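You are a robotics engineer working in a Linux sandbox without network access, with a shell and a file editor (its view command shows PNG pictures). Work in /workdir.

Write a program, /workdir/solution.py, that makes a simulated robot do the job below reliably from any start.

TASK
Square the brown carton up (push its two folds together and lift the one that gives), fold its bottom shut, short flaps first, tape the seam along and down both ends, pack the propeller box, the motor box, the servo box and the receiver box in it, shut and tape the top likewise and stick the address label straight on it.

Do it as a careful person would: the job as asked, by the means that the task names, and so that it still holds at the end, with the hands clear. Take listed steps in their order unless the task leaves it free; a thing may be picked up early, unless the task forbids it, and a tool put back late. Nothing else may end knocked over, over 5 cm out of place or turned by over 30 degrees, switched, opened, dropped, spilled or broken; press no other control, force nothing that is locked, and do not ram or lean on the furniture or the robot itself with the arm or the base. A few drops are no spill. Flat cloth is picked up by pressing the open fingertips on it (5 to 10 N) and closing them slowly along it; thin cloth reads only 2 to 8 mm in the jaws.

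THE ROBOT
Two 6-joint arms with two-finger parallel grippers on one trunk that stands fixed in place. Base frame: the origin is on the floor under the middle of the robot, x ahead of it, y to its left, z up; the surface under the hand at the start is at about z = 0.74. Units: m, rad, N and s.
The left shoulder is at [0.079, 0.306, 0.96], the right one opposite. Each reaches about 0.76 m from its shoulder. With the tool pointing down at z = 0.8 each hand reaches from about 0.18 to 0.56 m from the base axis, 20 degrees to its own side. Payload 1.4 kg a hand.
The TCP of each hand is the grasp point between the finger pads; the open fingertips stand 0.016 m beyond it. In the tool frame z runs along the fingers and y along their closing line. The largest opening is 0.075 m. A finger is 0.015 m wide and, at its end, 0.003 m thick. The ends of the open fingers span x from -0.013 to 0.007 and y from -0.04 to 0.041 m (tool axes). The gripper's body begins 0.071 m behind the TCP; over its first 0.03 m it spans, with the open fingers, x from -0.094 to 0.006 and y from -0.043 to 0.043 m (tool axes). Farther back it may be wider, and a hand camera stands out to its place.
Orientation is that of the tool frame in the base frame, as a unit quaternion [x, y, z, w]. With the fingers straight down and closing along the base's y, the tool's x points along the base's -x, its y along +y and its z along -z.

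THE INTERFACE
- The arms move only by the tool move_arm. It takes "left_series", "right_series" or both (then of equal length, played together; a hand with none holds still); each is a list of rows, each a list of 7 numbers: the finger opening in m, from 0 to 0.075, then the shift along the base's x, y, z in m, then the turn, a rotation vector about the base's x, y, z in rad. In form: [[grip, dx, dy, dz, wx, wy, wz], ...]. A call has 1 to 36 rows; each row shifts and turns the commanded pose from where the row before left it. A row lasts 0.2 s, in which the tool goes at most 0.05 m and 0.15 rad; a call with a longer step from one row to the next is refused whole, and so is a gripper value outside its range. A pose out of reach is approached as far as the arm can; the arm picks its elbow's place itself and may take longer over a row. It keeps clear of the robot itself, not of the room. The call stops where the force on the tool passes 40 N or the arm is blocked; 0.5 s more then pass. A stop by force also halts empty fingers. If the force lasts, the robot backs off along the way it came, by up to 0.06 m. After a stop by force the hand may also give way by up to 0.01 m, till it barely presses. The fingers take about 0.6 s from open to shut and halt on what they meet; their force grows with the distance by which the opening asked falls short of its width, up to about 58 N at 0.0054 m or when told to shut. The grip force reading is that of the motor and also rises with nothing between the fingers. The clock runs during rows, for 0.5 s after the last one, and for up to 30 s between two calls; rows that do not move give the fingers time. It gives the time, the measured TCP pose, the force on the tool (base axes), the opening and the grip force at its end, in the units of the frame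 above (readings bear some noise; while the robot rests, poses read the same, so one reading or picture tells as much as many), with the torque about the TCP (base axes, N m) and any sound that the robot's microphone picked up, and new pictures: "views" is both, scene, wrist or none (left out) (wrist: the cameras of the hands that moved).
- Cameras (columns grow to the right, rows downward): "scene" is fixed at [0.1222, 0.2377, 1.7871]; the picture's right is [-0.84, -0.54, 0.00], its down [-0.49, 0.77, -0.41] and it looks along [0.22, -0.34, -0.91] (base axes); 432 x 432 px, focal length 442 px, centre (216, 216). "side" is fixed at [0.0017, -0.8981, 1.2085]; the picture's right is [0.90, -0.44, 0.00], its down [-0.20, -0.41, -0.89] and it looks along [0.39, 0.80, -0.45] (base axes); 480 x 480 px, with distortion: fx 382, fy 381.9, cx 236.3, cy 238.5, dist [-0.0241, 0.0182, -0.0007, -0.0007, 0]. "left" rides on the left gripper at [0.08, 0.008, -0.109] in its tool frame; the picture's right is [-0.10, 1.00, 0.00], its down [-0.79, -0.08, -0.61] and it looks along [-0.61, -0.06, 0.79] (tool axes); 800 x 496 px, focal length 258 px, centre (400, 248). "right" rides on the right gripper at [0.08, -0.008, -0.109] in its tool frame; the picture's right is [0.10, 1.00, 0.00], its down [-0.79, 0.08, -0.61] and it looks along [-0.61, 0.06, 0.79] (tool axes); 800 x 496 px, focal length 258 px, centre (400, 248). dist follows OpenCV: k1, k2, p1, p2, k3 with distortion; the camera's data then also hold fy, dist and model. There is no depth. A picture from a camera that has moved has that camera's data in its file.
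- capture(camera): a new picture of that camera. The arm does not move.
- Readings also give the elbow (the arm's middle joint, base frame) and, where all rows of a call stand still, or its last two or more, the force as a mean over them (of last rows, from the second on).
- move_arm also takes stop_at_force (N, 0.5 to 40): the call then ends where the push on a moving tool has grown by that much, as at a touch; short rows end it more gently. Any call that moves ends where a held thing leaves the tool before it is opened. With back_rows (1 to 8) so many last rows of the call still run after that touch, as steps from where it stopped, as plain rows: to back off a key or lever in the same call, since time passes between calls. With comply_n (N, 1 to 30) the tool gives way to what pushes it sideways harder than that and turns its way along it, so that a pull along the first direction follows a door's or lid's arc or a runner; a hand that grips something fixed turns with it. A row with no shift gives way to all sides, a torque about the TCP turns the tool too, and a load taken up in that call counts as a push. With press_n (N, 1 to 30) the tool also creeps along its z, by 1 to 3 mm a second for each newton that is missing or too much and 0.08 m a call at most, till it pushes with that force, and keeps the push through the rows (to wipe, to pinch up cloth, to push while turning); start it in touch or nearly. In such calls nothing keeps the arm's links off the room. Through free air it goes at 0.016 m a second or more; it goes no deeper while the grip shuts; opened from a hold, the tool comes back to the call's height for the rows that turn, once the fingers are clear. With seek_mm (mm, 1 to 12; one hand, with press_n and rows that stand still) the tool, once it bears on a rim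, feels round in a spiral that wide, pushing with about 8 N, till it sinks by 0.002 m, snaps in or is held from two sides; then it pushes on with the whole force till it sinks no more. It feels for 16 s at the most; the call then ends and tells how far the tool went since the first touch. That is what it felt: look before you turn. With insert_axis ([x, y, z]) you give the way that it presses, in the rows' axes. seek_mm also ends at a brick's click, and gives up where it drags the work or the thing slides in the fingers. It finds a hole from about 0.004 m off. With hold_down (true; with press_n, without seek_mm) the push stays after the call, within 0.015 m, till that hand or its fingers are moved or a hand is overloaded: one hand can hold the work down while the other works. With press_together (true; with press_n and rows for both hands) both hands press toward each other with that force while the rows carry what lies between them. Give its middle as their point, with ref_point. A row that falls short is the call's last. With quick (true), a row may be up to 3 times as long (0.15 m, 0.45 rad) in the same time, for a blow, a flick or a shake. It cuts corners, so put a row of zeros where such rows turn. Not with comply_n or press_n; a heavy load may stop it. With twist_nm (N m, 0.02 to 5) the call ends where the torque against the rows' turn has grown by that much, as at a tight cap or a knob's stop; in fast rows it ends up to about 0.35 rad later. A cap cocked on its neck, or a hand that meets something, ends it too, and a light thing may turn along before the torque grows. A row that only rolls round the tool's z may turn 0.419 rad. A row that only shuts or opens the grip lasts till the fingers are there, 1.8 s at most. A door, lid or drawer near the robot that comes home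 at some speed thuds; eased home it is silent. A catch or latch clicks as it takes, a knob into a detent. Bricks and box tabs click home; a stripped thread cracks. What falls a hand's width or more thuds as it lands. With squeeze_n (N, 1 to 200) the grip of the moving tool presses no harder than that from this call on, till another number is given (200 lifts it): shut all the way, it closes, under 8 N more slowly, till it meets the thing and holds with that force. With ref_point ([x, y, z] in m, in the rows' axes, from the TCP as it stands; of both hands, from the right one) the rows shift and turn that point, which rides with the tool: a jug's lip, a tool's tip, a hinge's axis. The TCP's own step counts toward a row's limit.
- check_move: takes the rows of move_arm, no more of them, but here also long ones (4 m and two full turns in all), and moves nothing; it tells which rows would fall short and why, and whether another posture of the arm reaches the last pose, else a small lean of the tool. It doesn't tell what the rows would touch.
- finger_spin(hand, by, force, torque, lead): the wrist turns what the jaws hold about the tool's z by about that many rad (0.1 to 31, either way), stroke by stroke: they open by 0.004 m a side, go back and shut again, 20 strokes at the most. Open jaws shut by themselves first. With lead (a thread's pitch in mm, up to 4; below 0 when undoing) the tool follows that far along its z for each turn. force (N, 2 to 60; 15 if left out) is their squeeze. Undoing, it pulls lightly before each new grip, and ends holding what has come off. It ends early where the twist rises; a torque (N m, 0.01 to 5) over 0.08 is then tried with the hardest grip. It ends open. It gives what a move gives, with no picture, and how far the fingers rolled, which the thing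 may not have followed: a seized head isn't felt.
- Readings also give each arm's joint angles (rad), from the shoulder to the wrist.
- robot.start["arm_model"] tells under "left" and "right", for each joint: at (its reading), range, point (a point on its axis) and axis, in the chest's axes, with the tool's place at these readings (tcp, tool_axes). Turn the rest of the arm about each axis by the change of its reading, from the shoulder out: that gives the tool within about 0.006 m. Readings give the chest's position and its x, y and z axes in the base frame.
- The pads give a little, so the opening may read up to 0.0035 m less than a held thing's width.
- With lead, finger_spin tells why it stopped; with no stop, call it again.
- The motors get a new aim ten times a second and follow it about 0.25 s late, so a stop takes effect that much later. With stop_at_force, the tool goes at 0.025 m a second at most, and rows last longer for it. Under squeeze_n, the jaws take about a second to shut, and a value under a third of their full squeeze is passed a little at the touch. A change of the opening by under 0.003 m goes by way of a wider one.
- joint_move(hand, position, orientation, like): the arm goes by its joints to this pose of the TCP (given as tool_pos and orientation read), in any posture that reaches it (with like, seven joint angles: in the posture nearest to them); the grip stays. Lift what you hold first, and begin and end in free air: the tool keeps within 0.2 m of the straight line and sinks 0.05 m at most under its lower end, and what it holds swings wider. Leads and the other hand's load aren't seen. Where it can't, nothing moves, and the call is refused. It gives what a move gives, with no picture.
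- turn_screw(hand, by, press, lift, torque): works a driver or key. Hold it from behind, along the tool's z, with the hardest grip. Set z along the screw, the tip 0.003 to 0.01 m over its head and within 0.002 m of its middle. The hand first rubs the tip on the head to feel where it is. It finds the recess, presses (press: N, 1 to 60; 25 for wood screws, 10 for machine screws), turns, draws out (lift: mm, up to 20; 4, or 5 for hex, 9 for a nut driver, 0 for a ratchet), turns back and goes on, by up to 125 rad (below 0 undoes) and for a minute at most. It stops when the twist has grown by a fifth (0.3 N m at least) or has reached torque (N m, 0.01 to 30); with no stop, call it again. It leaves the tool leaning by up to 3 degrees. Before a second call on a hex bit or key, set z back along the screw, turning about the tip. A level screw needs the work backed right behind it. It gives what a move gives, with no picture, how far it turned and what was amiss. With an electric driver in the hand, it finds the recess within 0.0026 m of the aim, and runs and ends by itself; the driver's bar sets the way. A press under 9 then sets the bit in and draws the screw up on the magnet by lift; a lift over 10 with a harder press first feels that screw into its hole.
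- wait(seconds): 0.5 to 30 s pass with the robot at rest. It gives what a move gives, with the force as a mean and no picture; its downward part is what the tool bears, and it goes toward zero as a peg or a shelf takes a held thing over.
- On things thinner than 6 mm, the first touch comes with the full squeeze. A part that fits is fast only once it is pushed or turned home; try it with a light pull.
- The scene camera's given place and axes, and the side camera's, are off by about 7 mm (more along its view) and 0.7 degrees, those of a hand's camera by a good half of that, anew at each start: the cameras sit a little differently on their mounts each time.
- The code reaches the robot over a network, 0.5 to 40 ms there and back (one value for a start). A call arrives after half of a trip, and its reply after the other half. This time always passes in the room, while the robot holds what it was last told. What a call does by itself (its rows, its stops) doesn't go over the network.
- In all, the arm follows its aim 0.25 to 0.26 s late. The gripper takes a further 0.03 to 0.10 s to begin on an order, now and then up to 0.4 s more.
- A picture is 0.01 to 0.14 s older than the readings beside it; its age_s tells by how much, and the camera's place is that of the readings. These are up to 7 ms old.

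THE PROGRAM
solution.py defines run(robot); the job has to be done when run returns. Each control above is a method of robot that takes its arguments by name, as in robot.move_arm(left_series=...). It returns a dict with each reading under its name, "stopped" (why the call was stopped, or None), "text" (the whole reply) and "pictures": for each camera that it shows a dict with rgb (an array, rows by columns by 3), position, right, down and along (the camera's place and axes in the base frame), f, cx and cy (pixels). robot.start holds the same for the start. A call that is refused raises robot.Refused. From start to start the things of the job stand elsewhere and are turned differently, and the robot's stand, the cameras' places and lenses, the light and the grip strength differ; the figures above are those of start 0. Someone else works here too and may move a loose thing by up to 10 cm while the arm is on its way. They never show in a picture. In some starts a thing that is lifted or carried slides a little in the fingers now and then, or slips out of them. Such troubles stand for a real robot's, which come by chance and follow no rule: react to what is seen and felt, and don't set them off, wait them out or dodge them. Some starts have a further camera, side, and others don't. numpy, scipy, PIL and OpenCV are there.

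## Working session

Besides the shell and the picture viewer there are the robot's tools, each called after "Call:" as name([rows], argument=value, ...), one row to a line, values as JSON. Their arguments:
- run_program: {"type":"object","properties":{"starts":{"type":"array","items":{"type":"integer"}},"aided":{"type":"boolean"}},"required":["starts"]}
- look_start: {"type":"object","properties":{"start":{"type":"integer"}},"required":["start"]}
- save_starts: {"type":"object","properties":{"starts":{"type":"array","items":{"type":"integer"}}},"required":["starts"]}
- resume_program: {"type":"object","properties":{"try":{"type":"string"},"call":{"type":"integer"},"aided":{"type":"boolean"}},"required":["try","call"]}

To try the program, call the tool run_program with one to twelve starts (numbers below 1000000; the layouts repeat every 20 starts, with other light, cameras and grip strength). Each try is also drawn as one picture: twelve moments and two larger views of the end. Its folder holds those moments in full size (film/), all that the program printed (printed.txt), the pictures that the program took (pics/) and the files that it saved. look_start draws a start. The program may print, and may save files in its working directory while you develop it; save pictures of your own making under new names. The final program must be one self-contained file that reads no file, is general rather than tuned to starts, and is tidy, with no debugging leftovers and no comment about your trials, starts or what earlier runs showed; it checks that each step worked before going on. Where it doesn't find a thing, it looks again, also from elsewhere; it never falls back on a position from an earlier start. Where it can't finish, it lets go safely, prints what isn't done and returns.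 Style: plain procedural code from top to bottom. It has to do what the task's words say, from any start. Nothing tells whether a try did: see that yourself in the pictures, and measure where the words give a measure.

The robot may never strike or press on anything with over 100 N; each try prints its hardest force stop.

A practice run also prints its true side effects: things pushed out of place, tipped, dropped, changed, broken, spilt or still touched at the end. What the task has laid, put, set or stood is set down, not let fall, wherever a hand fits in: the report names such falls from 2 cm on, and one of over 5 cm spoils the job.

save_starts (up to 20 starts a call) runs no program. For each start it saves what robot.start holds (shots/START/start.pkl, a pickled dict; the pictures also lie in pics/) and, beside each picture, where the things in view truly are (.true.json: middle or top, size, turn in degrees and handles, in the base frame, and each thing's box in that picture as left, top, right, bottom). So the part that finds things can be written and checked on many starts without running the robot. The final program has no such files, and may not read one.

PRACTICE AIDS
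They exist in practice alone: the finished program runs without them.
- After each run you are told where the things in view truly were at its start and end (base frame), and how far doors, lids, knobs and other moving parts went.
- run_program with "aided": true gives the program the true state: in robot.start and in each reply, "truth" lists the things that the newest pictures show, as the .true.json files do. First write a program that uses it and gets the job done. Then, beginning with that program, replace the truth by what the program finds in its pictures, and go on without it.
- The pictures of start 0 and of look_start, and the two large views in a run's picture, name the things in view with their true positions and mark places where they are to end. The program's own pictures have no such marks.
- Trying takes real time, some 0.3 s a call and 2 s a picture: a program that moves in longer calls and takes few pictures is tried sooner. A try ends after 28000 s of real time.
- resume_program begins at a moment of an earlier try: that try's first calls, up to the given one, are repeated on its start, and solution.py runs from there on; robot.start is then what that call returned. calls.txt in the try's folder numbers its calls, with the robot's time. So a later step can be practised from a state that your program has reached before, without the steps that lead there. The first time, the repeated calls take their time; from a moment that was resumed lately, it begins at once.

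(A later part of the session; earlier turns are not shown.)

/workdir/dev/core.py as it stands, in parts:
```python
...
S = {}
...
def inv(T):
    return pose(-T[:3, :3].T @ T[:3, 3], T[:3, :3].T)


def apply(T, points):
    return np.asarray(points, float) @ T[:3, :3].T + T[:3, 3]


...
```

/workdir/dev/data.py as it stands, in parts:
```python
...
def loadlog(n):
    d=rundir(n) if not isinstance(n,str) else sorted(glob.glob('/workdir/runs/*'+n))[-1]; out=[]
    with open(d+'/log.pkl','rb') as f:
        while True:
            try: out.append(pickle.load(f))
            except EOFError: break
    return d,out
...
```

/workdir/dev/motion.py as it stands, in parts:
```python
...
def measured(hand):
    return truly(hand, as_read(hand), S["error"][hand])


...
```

View /workdir/tmp/m.png

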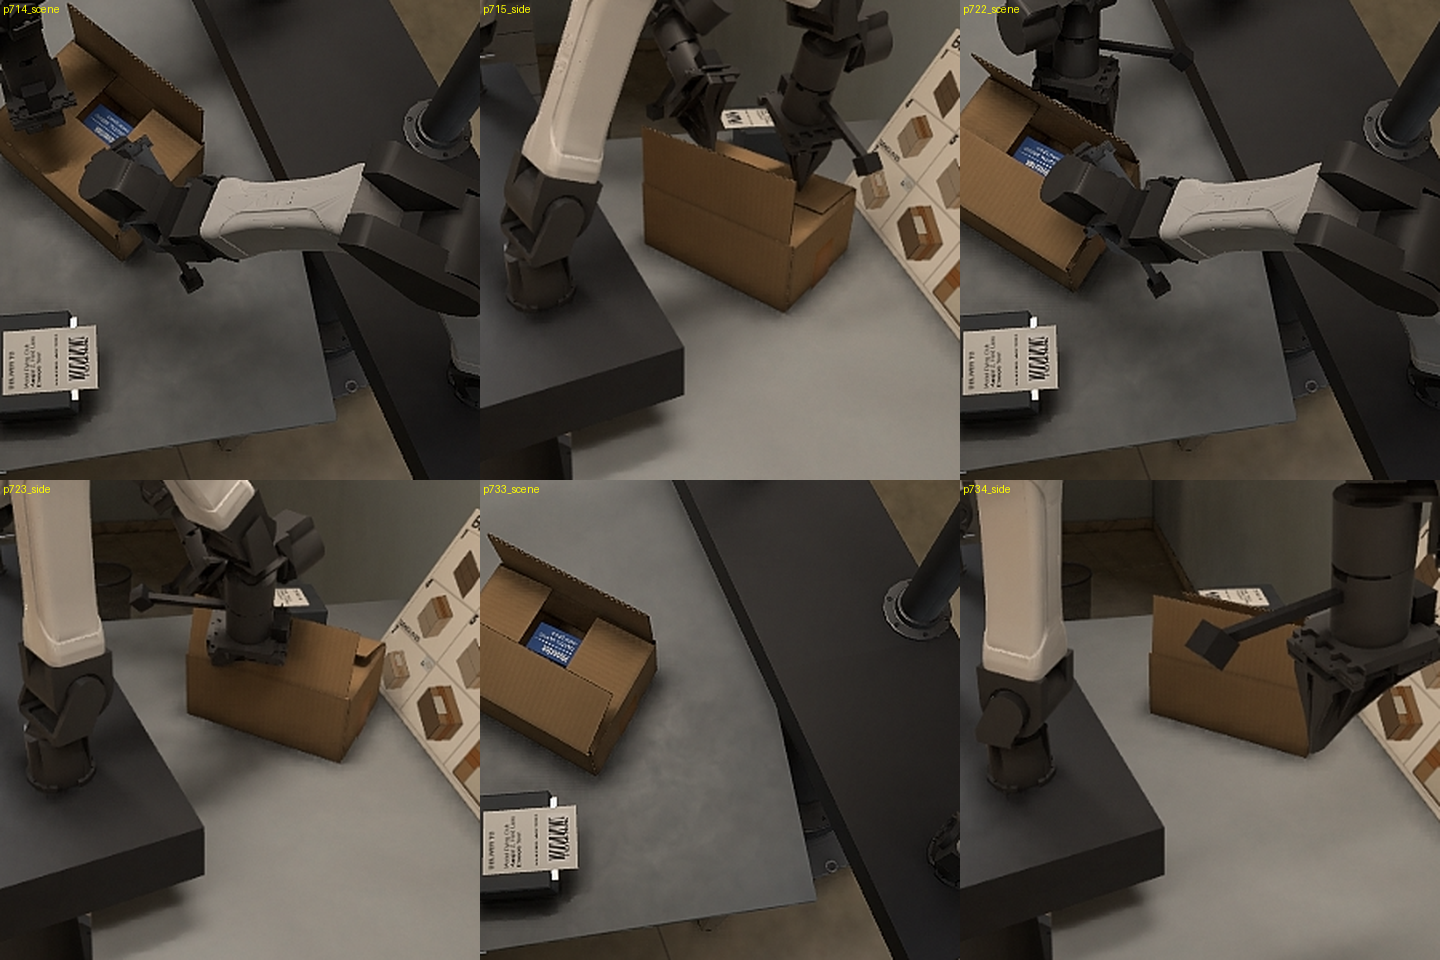

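```bash
cd /workdir; dev/G 069_start16 705 716; for r in 26 14; do n=$(grep -B3 "show ready" runs/069_start$r/log.txt | head -1 | sed 's/#//; s/ .*//'); dev/G 069_start$r $((n-4)) $((n+11)); echo; done
```

```text
#705 t=1249 bend<start_long R e=-2,-1,1 a=1 F=2,0,10 g=0.1 
  > show far mid 0.373 -0.164 0.052 yaw -63 tilt 90 BB=90 FT=64 LB=90 LT=89 LW=88 RB=90 RT=87
#708 t=1250 start_long<fold_long L e=-2,0,-2 a=1 F=-1,1,2 g=21.5 
#709 t=1251 start_long<fold_long L e=-1,1,-6 a=2 F=2,-2,-2 g=21.5 
#710 t=1253 bend<start_long R e=4,3,3 a=2 F=1,1,7 g=0.1 
#711 t=1260 travel<hover L e=-3,6,-3 a=2 F=-2,2,0 g=0.0 
#712 t=1260 settle<hover L e=-2,5,-2 a=1 F=-3,3,1 g=0.0 
#713 t=1262 bend<start_long L e=14,-24,28 a=9 F=-1,2,15 g=0.0 
  > show ready mid 0.373 -0.164 0.052 yaw -63 tilt 90 BB=90 FT=90 LB=90 LT=90 LW=88 RB=90 RT=90
#716 t=1264 start_long<fold_long R e=0,-2,-4 a=1 F=0,1,-2 g=0.1 
#572 t=1036 start_long<fold_long L e=-0,1,-5 a=1 F=1,-1,-3 g=21.5 
#573 t=1037 bend<start_long R e=6,5,3 a=2 F=2,1,6 g=0.0 
#574 t=1044 travel<hover L e=4,2,2 a=2 F=-3,2,0 g=0.0 
#575 t=1045 settle<hover L e=3,2,2 a=1 F=0,-0,0 g=0.0 
#576 t=1046 bend<start_long L e=16,-22,28 a=8 F=-2,0,14 g=0.0 
  > show ready mid 0.398 -0.153 0.052 yaw -63 tilt 90 BB=90 FB=90 FT=90 LB=90 LT=90 LW=88 RB=90 RT=90
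#579 t=1048 start_long<fold_long R e=3,-0,-3 a=0 F=2,-0,-1 g=0.0 
#580 t=1056 travel<hover R e=3,4,3 a=2 F=1,-1,-2 g=0.0 
#581 t=1056 settle<hover R e=4,2,2 a=1 F=2,0,1 g=0.0 
#582 t=1057 settle<hover R e=2,2,2 a=1 F=2,-0,1 g=0.0 
#583 t=1061 bend<start_long R e=0,3,5 a=2 F=-2,-3,7 g=0.0 
  > show both mid 0.398 -0.153 0.052 yaw -63 tilt 90 BB=90 BT=86 FB=90 FT=90 LB=90 LT=90 LW=88 RB=90 RT=90
#586 t=1087 fold_long<long_flaps 
#587 t=1089 bend<fold_long L e=2,3,-2 a=1 F=-2,1,0 g=0.0 R e=2,2,1 a=1 F=2,1,0 g=0.0 

#621 t=1078 travel<hover L e=8,-1,4 a=3 F=-4,1,-0 g=0.0 
#622 t=1079 settle<hover L e=2,2,0 a=1 F=-3,2,0 g=0.0 
#623 t=1080 settle<hover L e=1,2,1 a=1 F=-3,2,0 g=0.0 
#624 t=1081 settle<hover L e=1,3,0 a=1 F=-4,2,-0 g=0.0 
#625 t=1082 bend<start_long L e=15,-24,28 a=9 F=-1,1,14 g=0.0 
  > show ready mid 0.392 -0.165 0.052 yaw -62 tilt 90 FB=90 FT=90 LB=90 LT=90 LW=88 RB=90 RT=90
#628 t=1084 start_long<fold_long R e=5,2,2 a=0 F=0,-0,-2 g=0.0 
#629 t=1089 travel<hover R e=-3,2,4 a=2 F=-1,-1,1 g=0.0 
#630 t=1090 settle<hover R e=-0,2,4 a=1 F=-0,-1,1 g=0.0 
#631 t=1090 settle<hover R e=2,2,5 a=1 F=2,0,0 g=0.0 
#632 t=1091 settle<hover R e=3,3,5 a=1 F=2,-2,1 g=0.0 
#633 t=1094 bend<start_long R e=-1,4,7 a=2 F=-2,-4,7 g=0.0 
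  > show both mid 0.392 -0.165 0.052 yaw -62 tilt 90 BB=90 BT=88 FB=90 FT=90 LB=90 LT=90 LW=88 RT=90
#636 t=1120 fold_long<long_flaps 
```

```bash
cd /workdir/dev; cat t_short2.py; cat data.py | head -30; cat data2.py; python3 t_short2.py 069_start16 376; python3 t_short2.py 069_start16 465 | tail -12; python3 t_short2.py 069_start14 400 | tail; ./G 069_start14 360 402 | grep -v "^  > carry"
```

```text
import sys
from data import *
from main import *
np.set_printoptions(precision=2,suppress=True,linewidth=200)
run,call=sys.argv[1],int(sys.argv[2]); d,L=loadlog(run)
i=[k for k,e in enumerate(L) if e[0]==call][0]; prev=[e for e in L[:i] if 'left_tool_pos' in e[3]][-1]
k,name,kw,e,st=L[i]; S.update(prev[4]); S['reading']=prev[3]
for h in HANDS:
    if h+'_series' in kw:
        T=prev[4]['sent'][h]
        print(h,'start read',np.array(prev[3][h+'_joint angles']),joints(h,as_read(h))[0])
        for n,row in enumerate(kw[h+'_series']):
            T=pose(T[:3,3]+row[1:4],turn(row[4:])@T[:3,:3]); q,room=joints(h,T); P,r=balls(h,q,0.075)
            o=HANDS[h=='left']; C,sz=balls(o,joints(o,prev[4]['sent'][o])[0],gap(o)); D=np.linalg.norm(P[:,None]-C,axis=2)-sz-r[:,None]; 
            ds=clearance(S['world']['stand'])(P)-r
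            upper=np.vstack([P[-3:],BASE[h],BASE[h]-0.06*Z]); du=np.linalg.norm(P[:-10,None]-upper,axis=2).min(1)-r[:-10]
            print(n+1,q,round(room,2),'stand %.0f (%d/%d)'%(ds.min()*1e3,ds.argmin(),len(P)),'other %.0f'%(D.min()*1e3),np.unravel_index(D.argmin(),D.shape),len(C),'self %.0f (%d)'%(du.min()*1e3,du.argmin()))
        print('end read',np.array(e[h+'_joint angles']),joints(h,as_read(h,e)))
import pickle,glob,json
from cam import *
np.set_printoptions(precision=4, suppress=True, linewidth=200)
def rundir(n): return sorted(glob.glob(f'/workdir/runs/{n:03d}_*'))[0] if n else sorted(glob.glob('/workdir/runs/*'))[-1]
def loadlog(n):
    d=rundir(n) if not isinstance(n,str) else sorted(glob.glob('/workdir/runs/*'+n))[-1]; out=[]
    with open(d+'/log.pkl','rb') as f:
        while True:
            try: out.append(pickle.load(f))
            except EOFError: break
    return d,out
def views(n,cams=None):
    """(call, camera, view, last reading, truth)"""
    d,L=loadlog(n); last=None; truth=None
    for k,name,kw,e,aims in L:
        if 't' in e: last=e
        truth=e.get('truth',truth)
        for c,p in e['pictures'].items():
            if cams and c not in cams: continue
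            im=cv2.imread(f'{d}/p{k:03d}_{c}.png')
            if im is None: continue
            yield k,c,view_of(dict(p,rgb=im[...,::-1].copy())),last,truth
def shot(i):
    d=pickle.load(open(f'/workdir/shots/{i}/start.pkl','rb')); T={}
    for f in glob.glob(f'/workdir/shots/{i}/pics/*.true.json'):
        for t in json.load(open(f))['things']: T[t['name']]=t
    return d,T
def tool(r,h): return pose(r[h+'_tool_pos'],Rotation.from_quat(r[h+'_orientation']).as_matrix())
def draw(img,view,segs,col=(0,255,0),s=1,T=None):
    for a,b in segs:
"""Replay logged pictures as views, with the calibration that the run had at its end (or at that call)."""
from data import *
from survey import *
def replay(run,cams=None,lo=0,hi=10**9,final=False):
    d,L=loadlog(run); last=None
    for k,name,kw,e,st in L:
        if 'left_tool_pos' in e: last=e
        if not lo<=k<=hi: continue
        for c,p in e['pictures'].items():
            if cams and c not in cams: continue
            im=cv2.imread(f'{d}/p{k:03d}_{c}.png')
            if im is None: continue
            S.update(load={h:NO_LOAD for h in HANDS}); S.update(L[-1][4] if final else st); S['reading']=last
            v=seen(c,dict(p,rgb=im[...,::-1].copy())); v['k']=k; v['truth']={t['name']:t for t in e.get('truth',[])}
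            yield v
def start_view(i,c='scene'):
    d,T=shot(i)
    class R: start=d
    begin(R); v=seen(c,d['pictures'][c]); v['truth']=T; return v
def outline(v,faces,s=2,crop=None,col=(0,255,0),img=None):
    img=big(v,s) if img is None else img
    picks,p,n=rim_samples(v,v['T'],faces,v['hidden'],3)
    for q in p: cv2.circle(img,tuple((((q+0.5)*s-0.5)*16).astype(int)),10,col,-1,cv2.LINE_AA,4)
    if crop and len(p):
        lo=np.maximum((p.min(0)-crop)*s,0).astype(int); hi=((p.max(0)+crop)*s).astype(int); img=img[lo[1]:hi[1],lo[0]:hi[0]]
    return img
right start read [ 1.67  0.17  0.    2.12 -0.55  2.77 -0.79] [ 1.67  0.17  2.11 -0.55 -1.2  -0.79]
1 [ 1.67  0.18  2.14 -0.61 -1.23 -0.86] 0.22 stand -15 (55/63) other 28 (np.int64(48), np.int64(46)) 48 self 219 (33)
2 [ 1.67  0.2   2.15 -0.64 -1.24 -0.89] 0.21 stand -16 (55/63) other 29 (np.int64(48), np.int64(46)) 48 self 216 (33)
3 [ 1.68  0.22  2.16 -0.66 -1.24 -0.92] 0.21 stand -17 (55/63) other 31 (np.int64(48), np.int64(46)) 48 self 214 (33)
4 [ 1.68  0.24  2.17 -0.69 -1.25 -0.95] 0.2 stand -18 (55/63) other 34 (np.int64(48), np.int64(46)) 48 self 211 (33)
5 [ 1.68  0.25  2.18 -0.71 -1.26 -0.98] 0.19 stand -19 (55/63) other 38 (np.int64(48), np.int64(46)) 48 self 208 (33)
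end read [ 1.67  0.17  0.    2.12 -0.55  2.77 -0.78] (array([ 1.67,  0.17,  2.11, -0.55, -1.2 , -0.78]), np.float64(0.24525188982189539))
12 [-0.35  0.11  2.35  0.09  0.56  1.05] 0.71 stand 143 (47/48) other 490 (np.int64(40), np.int64(47)) 48 self 207 (33)
13 [-0.47  0.15  2.38 -0.07  0.63  1.01] 0.68 stand 143 (47/48) other 460 (np.int64(40), np.int64(47)) 48 self 205 (33)
14 [-0.58  0.2   2.4  -0.22  0.69  0.96] 0.65 stand 142 (47/48) other 428 (np.int64(38), np.int64(47)) 48 self 203 (33)
15 [-0.7   0.24  2.43 -0.38  0.76  0.91] 0.62 stand 131 (33/48) other 389 (np.int64(38), np.int64(47)) 48 self 203 (33)
16 [-0.82  0.29  2.46 -0.53  0.82  0.86] 0.6 stand 110 (33/48) other 351 (np.int64(38), np.int64(47)) 48 self 205 (33)
17 [-0.93  0.33  2.49 -0.69  0.88  0.82] 0.57 stand 87 (33/48) other 317 (np.int64(38), np.int64(47)) 48 self 206 (33)
18 [-1.05  0.38  2.51 -0.84  0.95  0.77] 0.5 stand 62 (33/48) other 288 (np.int64(38), np.int64(47)) 48 self 203 (33)
19 [-1.16  0.42  2.54 -0.99  1.01  0.72] 0.44 stand 36 (33/48) other 266 (np.int64(38), np.int64(47)) 48 self 202 (33)
20 [-1.23  0.45  2.52 -0.98  0.97  0.72] 0.48 stand 29 (33/48) other 248 (np.int64(38), np.int64(47)) 48 self 210 (33)
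21 [-1.3   0.47  2.5  -0.97  0.92  0.73] 0.53 stand 20 (33/48) other 232 (np.int64(38), np.int64(47)) 48 self 218 (33)
22 [-1.37  0.5   2.48 -0.96  0.88  0.73] 0.57 stand 10 (33/48) other 219 (np.int64(38), np.int64(47)) 48 self 226 (33)
end read [ 1.31  0.61  0.    2.5  -1.    2.74 -0.54] (array([-1.31,  0.61,  2.49, -0.99,  1.17,  0.54]), np.float64(0.2795902466253184))
6 [-0.61  0.56  1.59  1.32  1.17 -0.56] 0.22 stand 130 (47/48) other 355 (np.int64(0), np.int64(7)) 48 self 148 (33)
7 [-0.58  0.48  1.62  1.31  1.09 -0.41] 0.23 stand 134 (47/48) other 338 (np.int64(0), np.int64(7)) 48 self 131 (33)
8 [-0.56  0.4   1.64  1.31  1.01 -0.25] 0.23 stand 137 (47/48) other 323 (np.int64(0), np.int64(7)) 48 self 118 (33)
9 [-0.53  0.32  1.66  1.31  0.93 -0.1 ] 0.23 stand 139 (47/48) other 309 (np.int64(0), np.int64(7)) 48 self 110 (33)
10 [-0.5   0.24  1.69  1.31  0.85  0.05] 0.23 stand 141 (47/48) other 297 (np.int64(0), np.int64(7)) 48 self 108 (33)
11 [-0.47  0.17  1.71  1.31  0.77  0.2 ] 0.22 stand 143 (47/48) other 287 (np.int64(0), np.int64(7)) 48 self 112 (33)
12 [-0.44  0.09  1.73  1.32  0.69  0.35] 0.22 stand 144 (47/48) other 280 (np.int64(0), np.int64(7)) 48 self 120 (33)
13 [-0.42  0.01  1.75  1.32  0.61  0.5 ] 0.21 stand 144 (47/48) other 274 (np.int64(0), np.int64(7)) 48 self 133 (33)
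14 [-0.39 -0.07  1.77  1.33  0.53  0.65] 0.21 stand 144 (47/48) other 271 (np.int64(33), np.int64(7)) 48 self 148 (33)
end read [-0.63  0.78  0.    1.57  1.51  0.33 -0.96] (array([-0.63,  0.78,  1.56,  1.51,  1.24, -0.96]), np.float64(0.024060781582871504))
#360 t=655 travel<hover R e=5,-5,-6 a=3 F=-3,2,-1 g=0.0 
#361 t=656 settle<hover R e=8,-3,-10 a=3 F=2,-0,-2 g=0.0 
#362 t=656 settle<hover R e=7,-2,-8 a=3 F=5,-2,-2 g=0.0 
  > bare 0
#364 t=658 clamp_and_carry<turn_over L e=1,9,-1 a=2 F=-7,7,5 g=74.2 R e=9,-8,-8 a=5 F=7,-6,-0 g=0.0 
#365 t=660 carry<clamp_and_carry L e=3,29,-18 a=9 F=-8,8,2 g=74.3 R e=30,-23,-24 a=14 F=6,-11,3 g=0.0 
Trouble: the right hand cannot reach that far
  > TROUBLE the right hand cannot reach that far @ require<play<go_both<carry<clamp_and_carry<turn_over
  > show trouble yaw -49 tilt 90 BB=90 FB=90 LB=92 LT=4 LW=88 RB=91
#368 t=661 withdraw<back_off L e=0,-0,0 a=0 F=-7,9,2 g=74.3 
#369 t=662 withdraw<back_off L e=-2,-19,7 a=7 F=-4,2,-1 g=74.5 
#370 t=664 withdraw<back_off R e=2,-1,-1 a=1 F=5,-6,-0 g=14.4 
While backing off: the right hand cannot reach that far
#371 t=670 travel<park L e=2,-21,16 a=9 F=-1,-0,-2 g=74.4 
#372 t=672 travel<park R e=-19,24,17 a=12 F=0,-1,0 g=14.9 
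#373 t=676 travel<see_carton L e=-4,-24,10 a=9 F=-3,2,-2 g=74.4 
#374 t=678 travel<see_carton R e=-24,15,13 a=8 F=1,-1,2 g=14.9 
#377 t=682 travel<park L e=5,-30,16 a=10 F=0,1,1 g=74.4 
#378 t=685 travel<park R e=-20,22,18 a=12 F=-2,2,-1 g=14.9 
    guess 0.390 -0.180 yaw 8.0 sh -2 up [90 90 90 90] lo [2 0 1 4] L -> 0.381 -0.202 yaw -6.6 sh -2 up [90 90 90 90] lo [2 0 1 4] L 0.14
    guess 0.405 -0.165 yaw 36.8 sh -2 up [90 90 90 90] lo [2 0 1 4]  -> 0.414 -0.174 yaw 28.4 sh -2 up [90 90 90 90] lo [2 0 0 4]  0.09
    guess 0.390 -0.180 yaw 8.0 sh -2 up [90 90 90 90] lo [2 0 1 4] L -> 0.463 -0.095 yaw -5.1 sh -2 up [90 90 90 90] lo [1 0 2 4] L 0.56
    guess 0.405 -0.165 yaw 36.8 sh -2 up [90 90 90 90] lo [2 0 1 4]  -> 0.415 -0.085 yaw -5.4 sh -1 up [90 90 90 90] lo [2 0 3 1]  0.71
  > carton 0.415 -0.085 yaw -5.4 sh -1 up [90 90 90 90] lo [2 0 3 1]  share 0.71 | TRUE mid 0.416 -0.089 0.136 yaw -95 tilt 90 BB=90 FB=90 FT=2 LB=91 LW=88 RB=90
  > room gun 0.2608
  > room propeller box 0.2253
  > room motor box 0.0257
  > room servo box 0.0971
  > room receiver box 0.0357
#380 t=690 travel<hover L e=-3,-24,4 a=10 F=0,0,1 g=74.5 
#381 t=691 settle<hover L e=-6,-29,5 a=11 F=1,-0,-2 g=74.4 
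#382 t=692 settle<hover L e=-2,-26,9 a=9 F=-0,1,0 g=74.4 
#383 t=692 settle<hover L e=-2,-27,9 a=10 F=1,0,2 g=74.4 
#384 t=695 travel<hover R e=-25,14,15 a=9 F=-0,1,2 g=0.3 
#385 t=696 settle<hover R e=-24,19,22 a=11 F=-1,2,1 g=0.3 
#386 t=696 settle<hover R e=-21,19,21 a=11 F=-2,2,-0 g=0.3 
#387 t=697 settle<hover R e=-21,18,20 a=11 F=1,1,1 g=0.3 
  > bare 0
#389 t=698 clamp_and_carry<turn_over L e=1,-25,14 a=8 F=-2,3,1 g=74.4 R e=-21,15,15 a=8 F=-3,-1,2 g=0.3 
#390 t=700 carry<clamp_and_carry L e=35,10,-7 a=9 F=0,32,2 g=74.5 R e=-19,-8,-13 a=6 F=-1,-30,-0 g=0.3 
#391 t=702 carry<clamp_and_carry L e=36,12,-16 a=12 F=7,25,-4 g=74.9 R e=-23,-6,-12 a=7 F=-5,-26,-1 g=0.3 
#392 t=704 carry<clamp_and_carry L e=19,15,-27 a=12 F=1,27,-3 g=74.9 R e=-14,-12,-21 a=8 F=-3,-24,-1 g=0.3 
#393 t=706 carry<clamp_and_carry L e=-2,17,-35 a=16 F=-7,29,-1 g=74.9 R e=-12,-13,-23 a=8 F=0,-24,0 g=0.3 
#394 t=709 carry<clamp_and_carry L e=-24,13,-29 a=20 F=-9,28,0 g=74.9 R e=-9,-13,-23 a=8 F=3,-24,1 g=0.3 
#395 t=710 carry<clamp_and_carry L e=-25,11,-29 a=23 F=-8,31,0 g=74.9 R e=-11,-13,-22 a=8 F=3,-26,1 g=0.3 
#396 t=711 carry<clamp_and_carry L e=-21,10,-26 a=22 F=-8,33,1 g=74.9 R e=-15,-15,-21 a=8 F=0,-28,6 g=0.3 
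#397 t=712 carry<clamp_and_carry L e=-4,-9,-5 a=14 F=2,13,-2 g=75.0 R e=-21,2,2 a=5 F=1,-16,3 g=0.3 
#398 t=714 clamp_and_carry<turn_over L e=-5,-24,11 a=8 F=2,-1,-3 g=74.7 R e=-19,17,17 a=10 F=-1,2,2 g=0.3 
#399 t=716 travel<see_carton L e=1,-34,16 a=11 F=-2,0,-1 g=74.7 
#400 t=718 travel<see_carton R e=64,-64,-126 a=63 F=1,-1,-2 g=0.3  !['row 4 (row 4: joint 4 at its end (1 is at the shoulder); short by 0.028 m and 0.105 rad)']
Trouble: an arm fell short
  > TROUBLE an arm fell short @ play<travel<see_carton<clamp_and_carry<turn_over<attempt
  > show trouble mid 0.391 -0.190 0.089 yaw -82 tilt 180 BB=90 FB=90 LB=90 LW=88 RB=90
```

```bash
cd /workdir/dev; ./G 069_start9 60 76; python3 mont.py 069_start9 2 640 $(ls ../runs/069_start9 | grep '^p0[67]' | sed 's/.png//' | tr '\n' ' ' | cut -d' ' -f1-6)
```

```text
#60 t=115 travel<hover R e=-1,0,-2 a=2 F=-1,2,-4 g=21.7 
#61 t=117 release<put R e=2,-1,10 a=1 F=1,1,26 g=21.7 
#62 t=118 settle<release R e=1,1,14 a=1 F=1,2,32 g=21.7 
#63 t=118 settle<release R e=-1,3,17 a=1 F=-1,4,36 g=21.8 
#64 t=119 settle<release R e=-1,1,26 a=1 F=2,-1,18 g=21.7  STOP row 1 (right hand): passed its limit at 40 N (the readings are from after the stop)
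Trouble: stopped in row 1 (right hand): the force on the tool passed its limit at 40 N (the readings are from after the stop); the commanded pose is now the measured one
  > TROUBLE stopped in row 1 (right hand): the force on the tool passed its limit at 40 N (the readings are from after the stop); the commanded pose is now the measured one @ play<settle<release<put<move<make_r
  > show trouble mid 0.333 -0.221 0.007 yaw -103 tilt 0 
#67 t=120 withdraw<back_off L e=-0,0,-0 a=0 F=0,0,-0 g=74.9 
#68 t=122 withdraw<back_off L e=2,1,-0 a=1 F=-1,-2,-2 g=74.9 
#69 t=123 withdraw<back_off R e=-4,4,-11 a=1 F=-1,0,-5 g=21.7 
#70 t=124 travel<park L e=-5,-2,2 a=2 F=1,2,0 g=74.9 
#71 t=126 travel<park R e=-6,-0,-8 a=2 F=2,-2,-3 g=21.7 
#72 t=130 travel<see_carton L e=-1,5,-2 a=2 F=0,-1,-0 g=74.9 
#73 t=133 travel<see_carton R e=-9,4,-10 a=4 F=2,0,-3 g=21.7 
#76 t=137 travel<park L e=2,-0,-1 a=2 F=1,1,1 g=74.9 
(1280, 1676)
```

View /workdir/tmp/m.png

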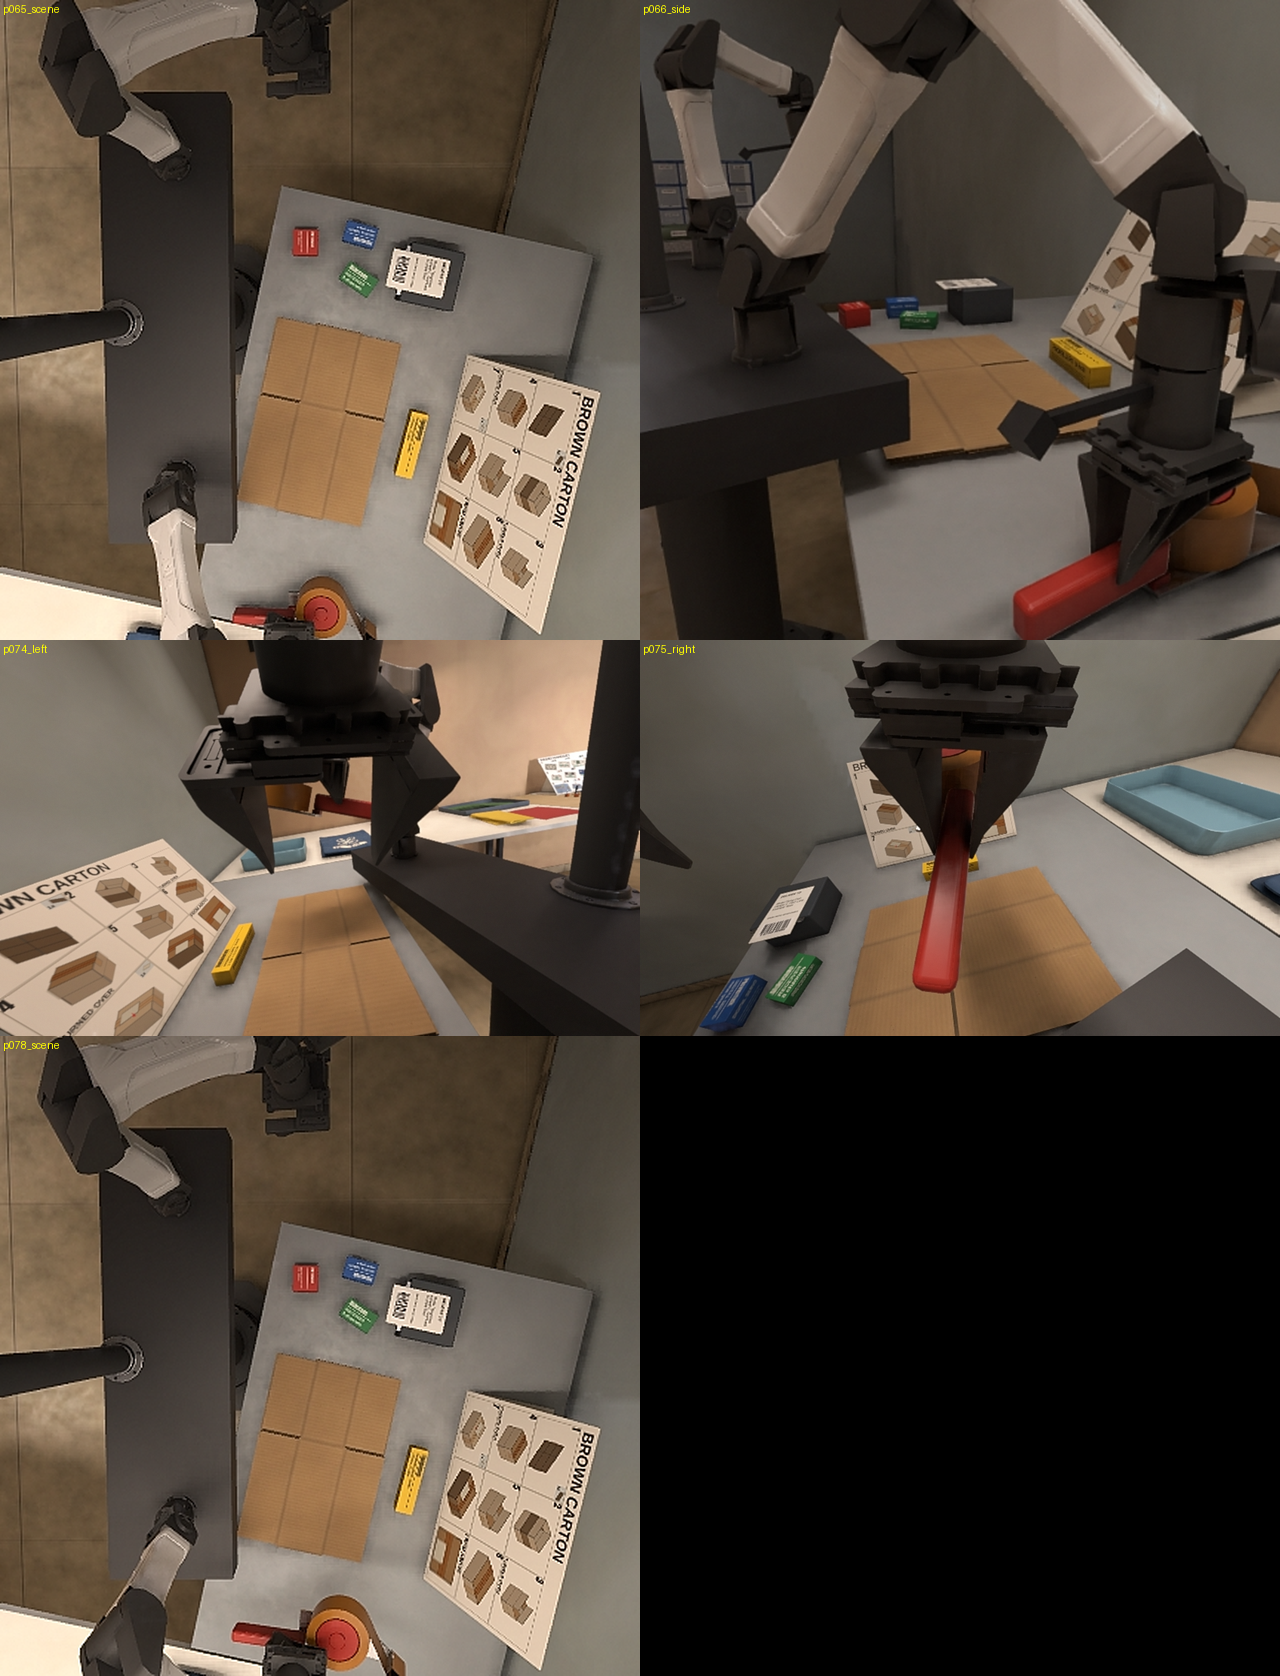

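```bash
cd /workdir/dev; cat > t_y.py <<'E'
from data import *
from main import *
import sys
for run in ['069_start9','069_start26','069_start1','069_start3','069_start12']:
    d,L=loadlog(run); seen_={}
    for k,name,kw,e,st in L[:140]:
        for t in e.get('truth',[]):
            if 'carton' not in t['name'] and t['name'] not in seen_: seen_[t['name']]=t
    print(run,[(n,np.round(t['centre'],3).tolist(),np.round(t.get('size',[]),3).tolist()) for n,t in seen_.items() if 'box' not in n and 'label' not in n and abs(t['centre'][1])<1.0])
d,L=loadlog('069_start9')
for k,name,kw,e,st in L:
    if 50<k<82:
        for t in e.get('truth',[]):
            if 'gun' in t['name']:
                S.update(st); S['reading']=[x for x in L if x[0]<=k and 'left_tool_pos' in x[3]][-1][3]
                M=measured('right')
                print(k,np.round(t['centre'],3),t['yaw'],t.get('tilt'),'hand',M[:3,3].round(3),'in hand',apply(inv(M),t['centre']).round(4))
print(st['edges'].round(3))
E
python3 t_y.py
```

```text
069_start9 [('red tape gun', [0.29, -0.561, 0.769], [0.307, 0.125, 0.058]), ('folded t-shirt', [0.022, -0.882, 0.749], [0.286, 0.372, 0.02]), ('washing basket', [0.394, -0.902, 0.775], [0.31, 0.24, 0.07])]
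069_start26 [('red tape gun', [0.411, -0.451, 0.769], [0.307, 0.125, 0.058]), ('folded t-shirt', [0.113, -0.827, 0.769], [0.286, 0.372, 0.02]), ('washing basket', [0.494, -0.852, 0.775], [0.31, 0.24, 0.07])]
069_start1 [('red tape gun', [0.29, -0.411, 0.769], [0.307, 0.125, 0.058]), ('washing basket', [0.394, -0.752, 0.775], [0.31, 0.24, 0.07]), ('folded t-shirt', [0.013, -0.727, 0.769], [0.286, 0.372, 0.02])]
069_start3 [('red tape gun', [0.357, -0.515, 0.769], [0.307, 0.125, 0.058]), ('folded t-shirt', [0.113, -0.827, 0.769], [0.286, 0.372, 0.02]), ('washing basket', [0.494, -0.852, 0.775], [0.31, 0.24, 0.07])]
069_start12 [('red tape gun', [0.421, -0.493, 0.769], [0.307, 0.125, 0.058]), ('folded t-shirt', [0.113, -0.827, 0.769], [0.286, 0.372, 0.02]), ('washing basket', [0.494, -0.852, 0.775], [0.31, 0.24, 0.07])]
51 [ 0.29  -0.561  0.769] -3.0 0 hand [ 0.27  -0.497  0.979] in hand [ 0.0101 -0.0658  0.2096]
52 [ 0.29  -0.561  0.769] -3.0 0 hand [ 0.27  -0.497  0.979] in hand [ 0.0101 -0.0658  0.2096]
53 [ 0.29  -0.561  0.769] -3.0 0 hand [ 0.217 -0.573  0.818] in hand [-0.072   0.0155  0.0496]
54 [ 0.29  -0.561  0.769] -3.0 0 hand [ 0.218 -0.576  0.815] in hand [-0.0708  0.0187  0.0465]
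55 [ 0.29  -0.561  0.769] -3.0 0 hand [ 0.218 -0.576  0.815] in hand [-0.0708  0.0187  0.0465]
56 [ 0.29  -0.561  0.769] -3.0 0 hand [ 0.215 -0.578  0.801] in hand [-0.0744  0.0207  0.0324]
57 [ 0.29  -0.561  0.769] -3.0 0 hand [ 0.214 -0.578  0.767] in hand [-0.0749  0.0212 -0.0017]
58 [ 0.291 -0.564  0.769] -2.0 0 hand [ 0.215 -0.58   0.767] in hand [-0.0757  0.0195 -0.0022]
59 [ 0.288 -0.569  0.783] -3.0 7 hand [ 0.215 -0.583  0.81 ] in hand [-0.0722  0.0179  0.027 ]
60 [ 0.296 -0.621  0.786] -1.0 7 hand [ 0.224 -0.637  0.814] in hand [-0.0714  0.0183  0.028 ]
61 [ 0.302 -0.622  0.769] -1.0 1 hand [ 0.227 -0.639  0.784] in hand [-0.0744  0.0175  0.016 ]
62 [ 0.301 -0.622  0.77 ] -1.0 2 hand [ 0.224 -0.636  0.779] in hand [-0.0771  0.0146  0.0085]
63 [ 0.301 -0.622  0.77 ] -1.0 2 hand [ 0.223 -0.636  0.778] in hand [-0.0778  0.0148  0.0067]
64 [ 0.3   -0.622  0.771] -1.0 3 hand [ 0.225 -0.64   0.784] in hand [-0.0754  0.0186  0.0119]
65 [ 0.3   -0.622  0.771] -1.0 3 hand [ 0.225 -0.64   0.784] in hand [-0.0754  0.0186  0.0119]
66 [ 0.3   -0.622  0.771] -1.0 3 hand [ 0.225 -0.64   0.784] in hand [-0.0754  0.0186  0.0119]
67 [ 0.3   -0.622  0.771] -1.0 3 hand [ 0.224 -0.64   0.784] in hand [-0.0755  0.0186  0.012 ]
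68 [ 0.3   -0.622  0.771] -1.0 3 hand [ 0.224 -0.64   0.784] in hand [-0.0756  0.0185  0.012 ]
69 [ 0.295 -0.617  0.816] -1.0 2 hand [ 0.221 -0.635  0.834] in hand [-0.0743  0.0187  0.0155]
70 [ 0.294 -0.615  0.817] -1.0 2 hand [ 0.22  -0.634  0.834] in hand [-0.0741  0.0191  0.0149]
71 [ 0.336 -0.481  0.967] 1.0 10 hand [ 0.264 -0.5    0.972] in hand [-0.0712  0.0179  0.0133]
72 [ 0.334 -0.48   0.967] 0.0 10 hand [ 0.263 -0.498  0.972] in hand [-0.0703  0.0177  0.013 ]
73 [ 0.322 -0.243  1.059] -31.0 21 hand [ 0.252 -0.224  1.052] in hand [-0.0697  0.0166  0.0131]
74 [ 0.322 -0.243  1.059] -31.0 21 hand [ 0.252 -0.224  1.052] in hand [-0.0697  0.0166  0.0131]
75 [ 0.321 -0.245  1.06 ] -32.0 21 hand [ 0.252 -0.224  1.052] in hand [-0.0701  0.0146  0.0117]
76 [ 0.321 -0.246  1.059] -32.0 21 hand [ 0.251 -0.225  1.051] in hand [-0.0703  0.0161  0.0126]
77 [ 0.331 -0.48   0.968] -2.0 9 hand [ 0.259 -0.495  0.973] in hand [-0.0704  0.0171  0.0127]
78 [ 0.331 -0.48   0.968] -2.0 9 hand [ 0.259 -0.495  0.973] in hand [-0.0704  0.0171  0.0127]
79 [ 0.326 -0.48   0.771] 5.0 2 hand [ 0.522 -0.264  0.811] in hand [ 0.2608  0.1284 -0.0453]
80 [ 0.326 -0.48   0.771] 5.0 2 hand [ 0.534 -0.263  0.814] in hand [ 0.2631  0.1436 -0.048 ]
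81 [ 0.326 -0.48   0.771] 5.0 2 hand [ 0.526 -0.264  0.812] in hand [ 0.2611  0.135  -0.0452]
[[ 1.    -0.    -0.716]
 [-0.27  -0.963 -0.608]
 [ 0.    -1.    -0.821]
 [-1.     0.     0.051]
 [-0.707  0.707 -0.013]
 [-0.976  0.219  0.186]
 [ 0.     1.    -0.274]
 [ 0.217  0.976 -0.329]
 [ 0.707  0.707 -0.615]
 [ 0.273  0.962 -0.347]]
```

```bash
cd /workdir/dev; ./G 069_start14 122 139 | cut -c1-170; echo; n=$(grep -n "STOP" ../runs/069_start16/log.txt | head -1 | sed 's/.*#\([0-9]*\) t=.*/\1/'); ./G 069_start16 $((n-10)) $((n)) | cut -c1-170; echo; ./G 069_start3 | head -30 | cut -c1-170
```

```text
#122 t=198 lower<meet_folds L e=-0,3,3 a=1 F=-0,1,1 g=0.2 R e=-3,1,2 a=1 F=0,0,1 g=45.2 
#123 t=198 settle<meet_folds R e=-3,-0,1 a=1 F=-2,2,1 g=45.2 
#124 t=199 settle<meet_folds L e=1,1,2 a=1 F=1,0,1 g=0.2 
#125 t=200 lower<meet_folds L e=-1,2,7 a=1 F=-1,3,8 g=0.2 R e=-3,0,11 a=1 F=1,-4,17 g=44.7 
  > table [-0.002  0.002]
#126 t=202 lower<meet_folds L e=-1,2,-2 a=0 F=0,0,-2 g=0.2 R e=-3,1,-4 a=0 F=2,-3,-2 g=45.0 
#127 t=202 lower<meet_folds L e=1,-0,1 a=1 F=-4,3,1 g=0.2 R e=-4,0,-1 a=1 F=3,-3,-1 g=45.1 
#128 t=203 settle<meet_folds L e=1,-1,0 a=1 F=2,-2,-0 g=0.2 R e=-4,1,-3 a=1 F=-0,-0,-3 g=45.0 
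#129 t=204 settle<meet_folds L e=1,-0,-1 a=0 F=3,-3,-2 g=0.2 R e=-3,-1,-4 a=1 F=0,0,-1 g=45.0 
#130 t=205 settle<meet_folds L e=1,-0,-3 a=0 F=1,-1,-1 g=0.2 R e=-1,-3,-4 a=1 F=1,-3,-2 g=45.0 
#131 t=206 push_folds<open_up L e=-0,12,-2 a=3 F=-4,8,1 g=0.2 R e=-0,-13,-8 a=3 F=1,-7,-1 g=45.8 
#132 t=208 push_folds<open_up L e=-11,77,-38 a=20 F=-4,30,-1 g=0.2 R e=3,-65,-49 a=22 F=-2,-25,-2 g=47.2 
#133 t=210 push_folds<open_up L e=-10,77,-37 a=20 F=-2,26,-0 g=0.2 R e=3,-65,-51 a=22 F=-2,-22,-1 g=47.0 
#134 t=212 push_folds<open_up L e=-3,31,-8 a=7 F=5,6,5 g=0.2 R e=4,-36,-23 a=11 F=-1,-13,0 g=46.0 
  > sunk -0.0067
#135 t=214 push_folds<open_up L e=-3,23,-4 a=6 F=2,8,6 g=0.2 R e=4,-47,-16 a=14 F=-0,-18,5 g=46.5 
#136 t=216 push_folds<open_up L e=-4,52,-16 a=13 F=-2,25,10 g=0.2 R e=1,-17,-1 a=4 F=0,-17,15 g=46.7 
#137 t=218 push_folds<open_up L e=-2,56,-9 a=13 F=1,5,5 g=0.2 R e=-6,-48,12 a=4 F=-3,-6,4 g=50.4  STOP row 3 (right hand): passed its limit at 55 N (the readings are from
Trouble: stopped in row 3 (right hand): the force on the tool passed its limit at 55 N (the readings are from after the stop); the commanded pose is now the measured one
  > TROUBLE stopped in row 3 (right hand): the force on the tool passed its limit at 55 N (the readings are from after the stop); the commanded pose is now the measured o
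  > show trouble mid 0.361 -0.253 0.110 yaw -95 tilt 30 LW=2

#175 t=297 lower<meet_folds L e=-0,-1,1 a=1 F=-3,3,0 g=0.0 R e=-5,2,2 a=1 F=2,-2,-2 g=45.0 
#176 t=297 settle<meet_folds L e=0,-1,1 a=1 F=0,-0,1 g=0.0 R e=-4,2,0 a=1 F=0,-2,-2 g=45.0 
#177 t=298 settle<meet_folds L e=-1,-1,-0 a=1 F=2,-1,-1 g=0.0 R e=-3,1,-1 a=1 F=-0,-1,-2 g=45.0 
#178 t=299 settle<meet_folds L e=-0,-1,-1 a=1 F=-1,-0,-0 g=0.0 R e=-2,1,-0 a=1 F=2,-2,-2 g=45.0 
#179 t=300 push_folds<open_up L e=-3,10,-1 a=2 F=-3,6,3 g=0.0 R e=-1,-10,-4 a=4 F=2,-7,1 g=45.4 
#180 t=303 push_folds<open_up L e=-15,71,-36 a=20 F=-2,25,0 g=0.0 R e=6,-62,-43 a=23 F=-1,-24,-2 g=47.0 
#181 t=304 push_folds<open_up L e=-15,71,-36 a=20 F=-1,24,0 g=0.0 R e=7,-62,-45 a=23 F=-1,-24,-1 g=47.0 
#182 t=306 push_folds<open_up L e=-4,25,-8 a=6 F=5,9,4 g=0.0 R e=6,-36,-20 a=12 F=-0,-13,1 g=46.0 
  > sunk -0.0094
#183 t=308 push_folds<open_up L e=-3,18,-5 a=5 F=4,8,9 g=0.0 R e=7,-48,-13 a=15 F=2,-19,6 g=46.6 
#184 t=310 push_folds<open_up L e=-2,58,-17 a=15 F=4,30,22 g=0.0 R e=5,-35,-4 a=11 F=2,-14,6 g=46.1 
#185 t=311 push_folds<open_up L e=-2,56,-7 a=14 F=-1,1,2 g=0.0 R e=3,-70,5 a=11 F=-3,1,-1 g=44.8  STOP row 3 (left hand): passed its limit at 43 N (the readings are from 
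Trouble: stopped in row 3 (left hand): the force on the tool passed its limit at 43 N (the readings are from after the stop); the commanded pose is now the measured one
  > TROUBLE stopped in row 3 (left hand): the force on the tool passed its limit at 43 N (the readings are from after the stop); the commanded pose is now the measured on

1== MARK 0 find the things: call 1 t=1 wall 2 cpu 1
39  > survey [ 0.439 -0.172 -0.322] [0.163 1.106 1.546 0.704 1.143 1.438 1.178 0.898 0.852 1.221 0.939 1.276 1.187 1.426 0.743 0.907 0.544] 0.0002
39  > leaflet [0.261 0.041 0.157] [0.26  0.046 0.146] -10.0606 0.8796
43  > spot gun [ 0.364 -0.517 -0.029] 1.07 0.90 [0.001 0.001 0.005] | err [ 7. -2.] 0 z 0.029 age 0
47  > spot propeller box [ 0.631 -0.216  1.313] 1.14 0.98 [0.001 0.001 0.006] | err [ 4. -1.] 0 z 0.017 age 0
51  > spot motor box [ 0.373  0.151 -0.02 ] 0.90 0.94 [0.002 0.001 0.038] | err [-0. -2.] 1 z 0.020 age 0
51  > spot servo box [0.466 0.234 0.043] 1.00 0.97 [0.002 0.001 0.008] | err [-2. -0.] 0 z 0.018 age 0
51  > spot receiver box [0.478 0.099 0.685] 1.10 0.98 [0.001 0.001 0.011] | err [-1. -2.] 0 z 0.013 age 0
51  > spot label [0.667 0.097 0.166] 1.01 0.95 [0.002 0.001 0.02 ] | err [-1.  1.] 0 z 0.075 age 0
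52== MARK 1 square the carton up: call 52 t=113 wall 203 cpu 40
52  > move propeller box right (0, -10, -8) [ 0.26  -0.42   1.571] (180, -10, 0)
57  > spot propeller box [ 0.631 -0.214  1.321] 0.74 0.96 [0.002 0.002 0.006] | err [4. 1.] 1 z 0.017 age 0
66  > shut propeller box 0.035
75  > spot propeller box [ 0.266 -0.42   1.579] 0.62 0.86 [0.002 0.002 0.006] | err [ 3. -2.] 0 z 0.017 age 0
76  > pitch [12, 30]
#88 t=162 lower<meet_folds L e=-2,-1,7 a=1 F=1,-0,2 g=0.1 R e=-2,3,13 a=3 F=-1,-2,3 g=45.1  STOP row 4 (right hand): passed its limit at 47 N (the readings are from after
88Trouble: stopped in row 4 (right hand): the force on the tool passed its limit at 47 N (the readings are from after the stop); the commanded pose is now the measured on
88  > TROUBLE stopped in row 4 (right hand): the force on the tool passed its limit at 47 N (the readings are from after the stop); the commanded pose is now the measured
90  > show trouble mid 0.440 -0.170 0.007 yaw -109 tilt 0 LW=2
103  > carton 0.439 -0.176 yaw -18.5 sh 87 up [ 0 -1  0  1] lo [ 0 -1  0  0] L share 0.96 | TRUE LW=2
103  > pitch [12, 30]
#113 t=198 lower<meet_folds L e=-1,3,9 a=1 F=-1,0,1 g=0.0 R e=-5,1,12 a=2 F=-1,-2,5 g=44.6  STOP row 4 (right hand): passed its limit at 47 N (the readings are from after
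113Trouble: stopped in row 4 (right hand): the force on the tool passed its limit at 47 N (the readings are from after the stop); the commanded pose is now the measured o
113  > TROUBLE stopped in row 4 (right hand): the force on the tool passed its limit at 47 N (the readings are from after the stop); the commanded pose is now the measure
115  > show trouble LW=2
128  > carton 0.439 -0.176 yaw -18.6 sh 87 up [-1 -1  0  1] lo [-1 -1  0  0] L share 0.96 | TRUE LW=2
128  > pitch [12, 30]
#139 t=235 lower<meet_folds L e=-1,2,9 a=0 F=-1,1,4 g=0.0 R e=-4,3,12 a=2 F=-1,-2,4 g=44.7  STOP row 4 (right hand): passed its limit at 47 N (the readings are from after
139Trouble: stopped in row 4 (right hand): the force on the tool passed its limit at 47 N (the readings are from after the stop); the commanded pose is now the measured o
139  > TROUBLE stopped in row 4 (right hand): the force on the tool passed its limit at 47 N (the readings are from after the stop); the commanded pose is now the measure
```

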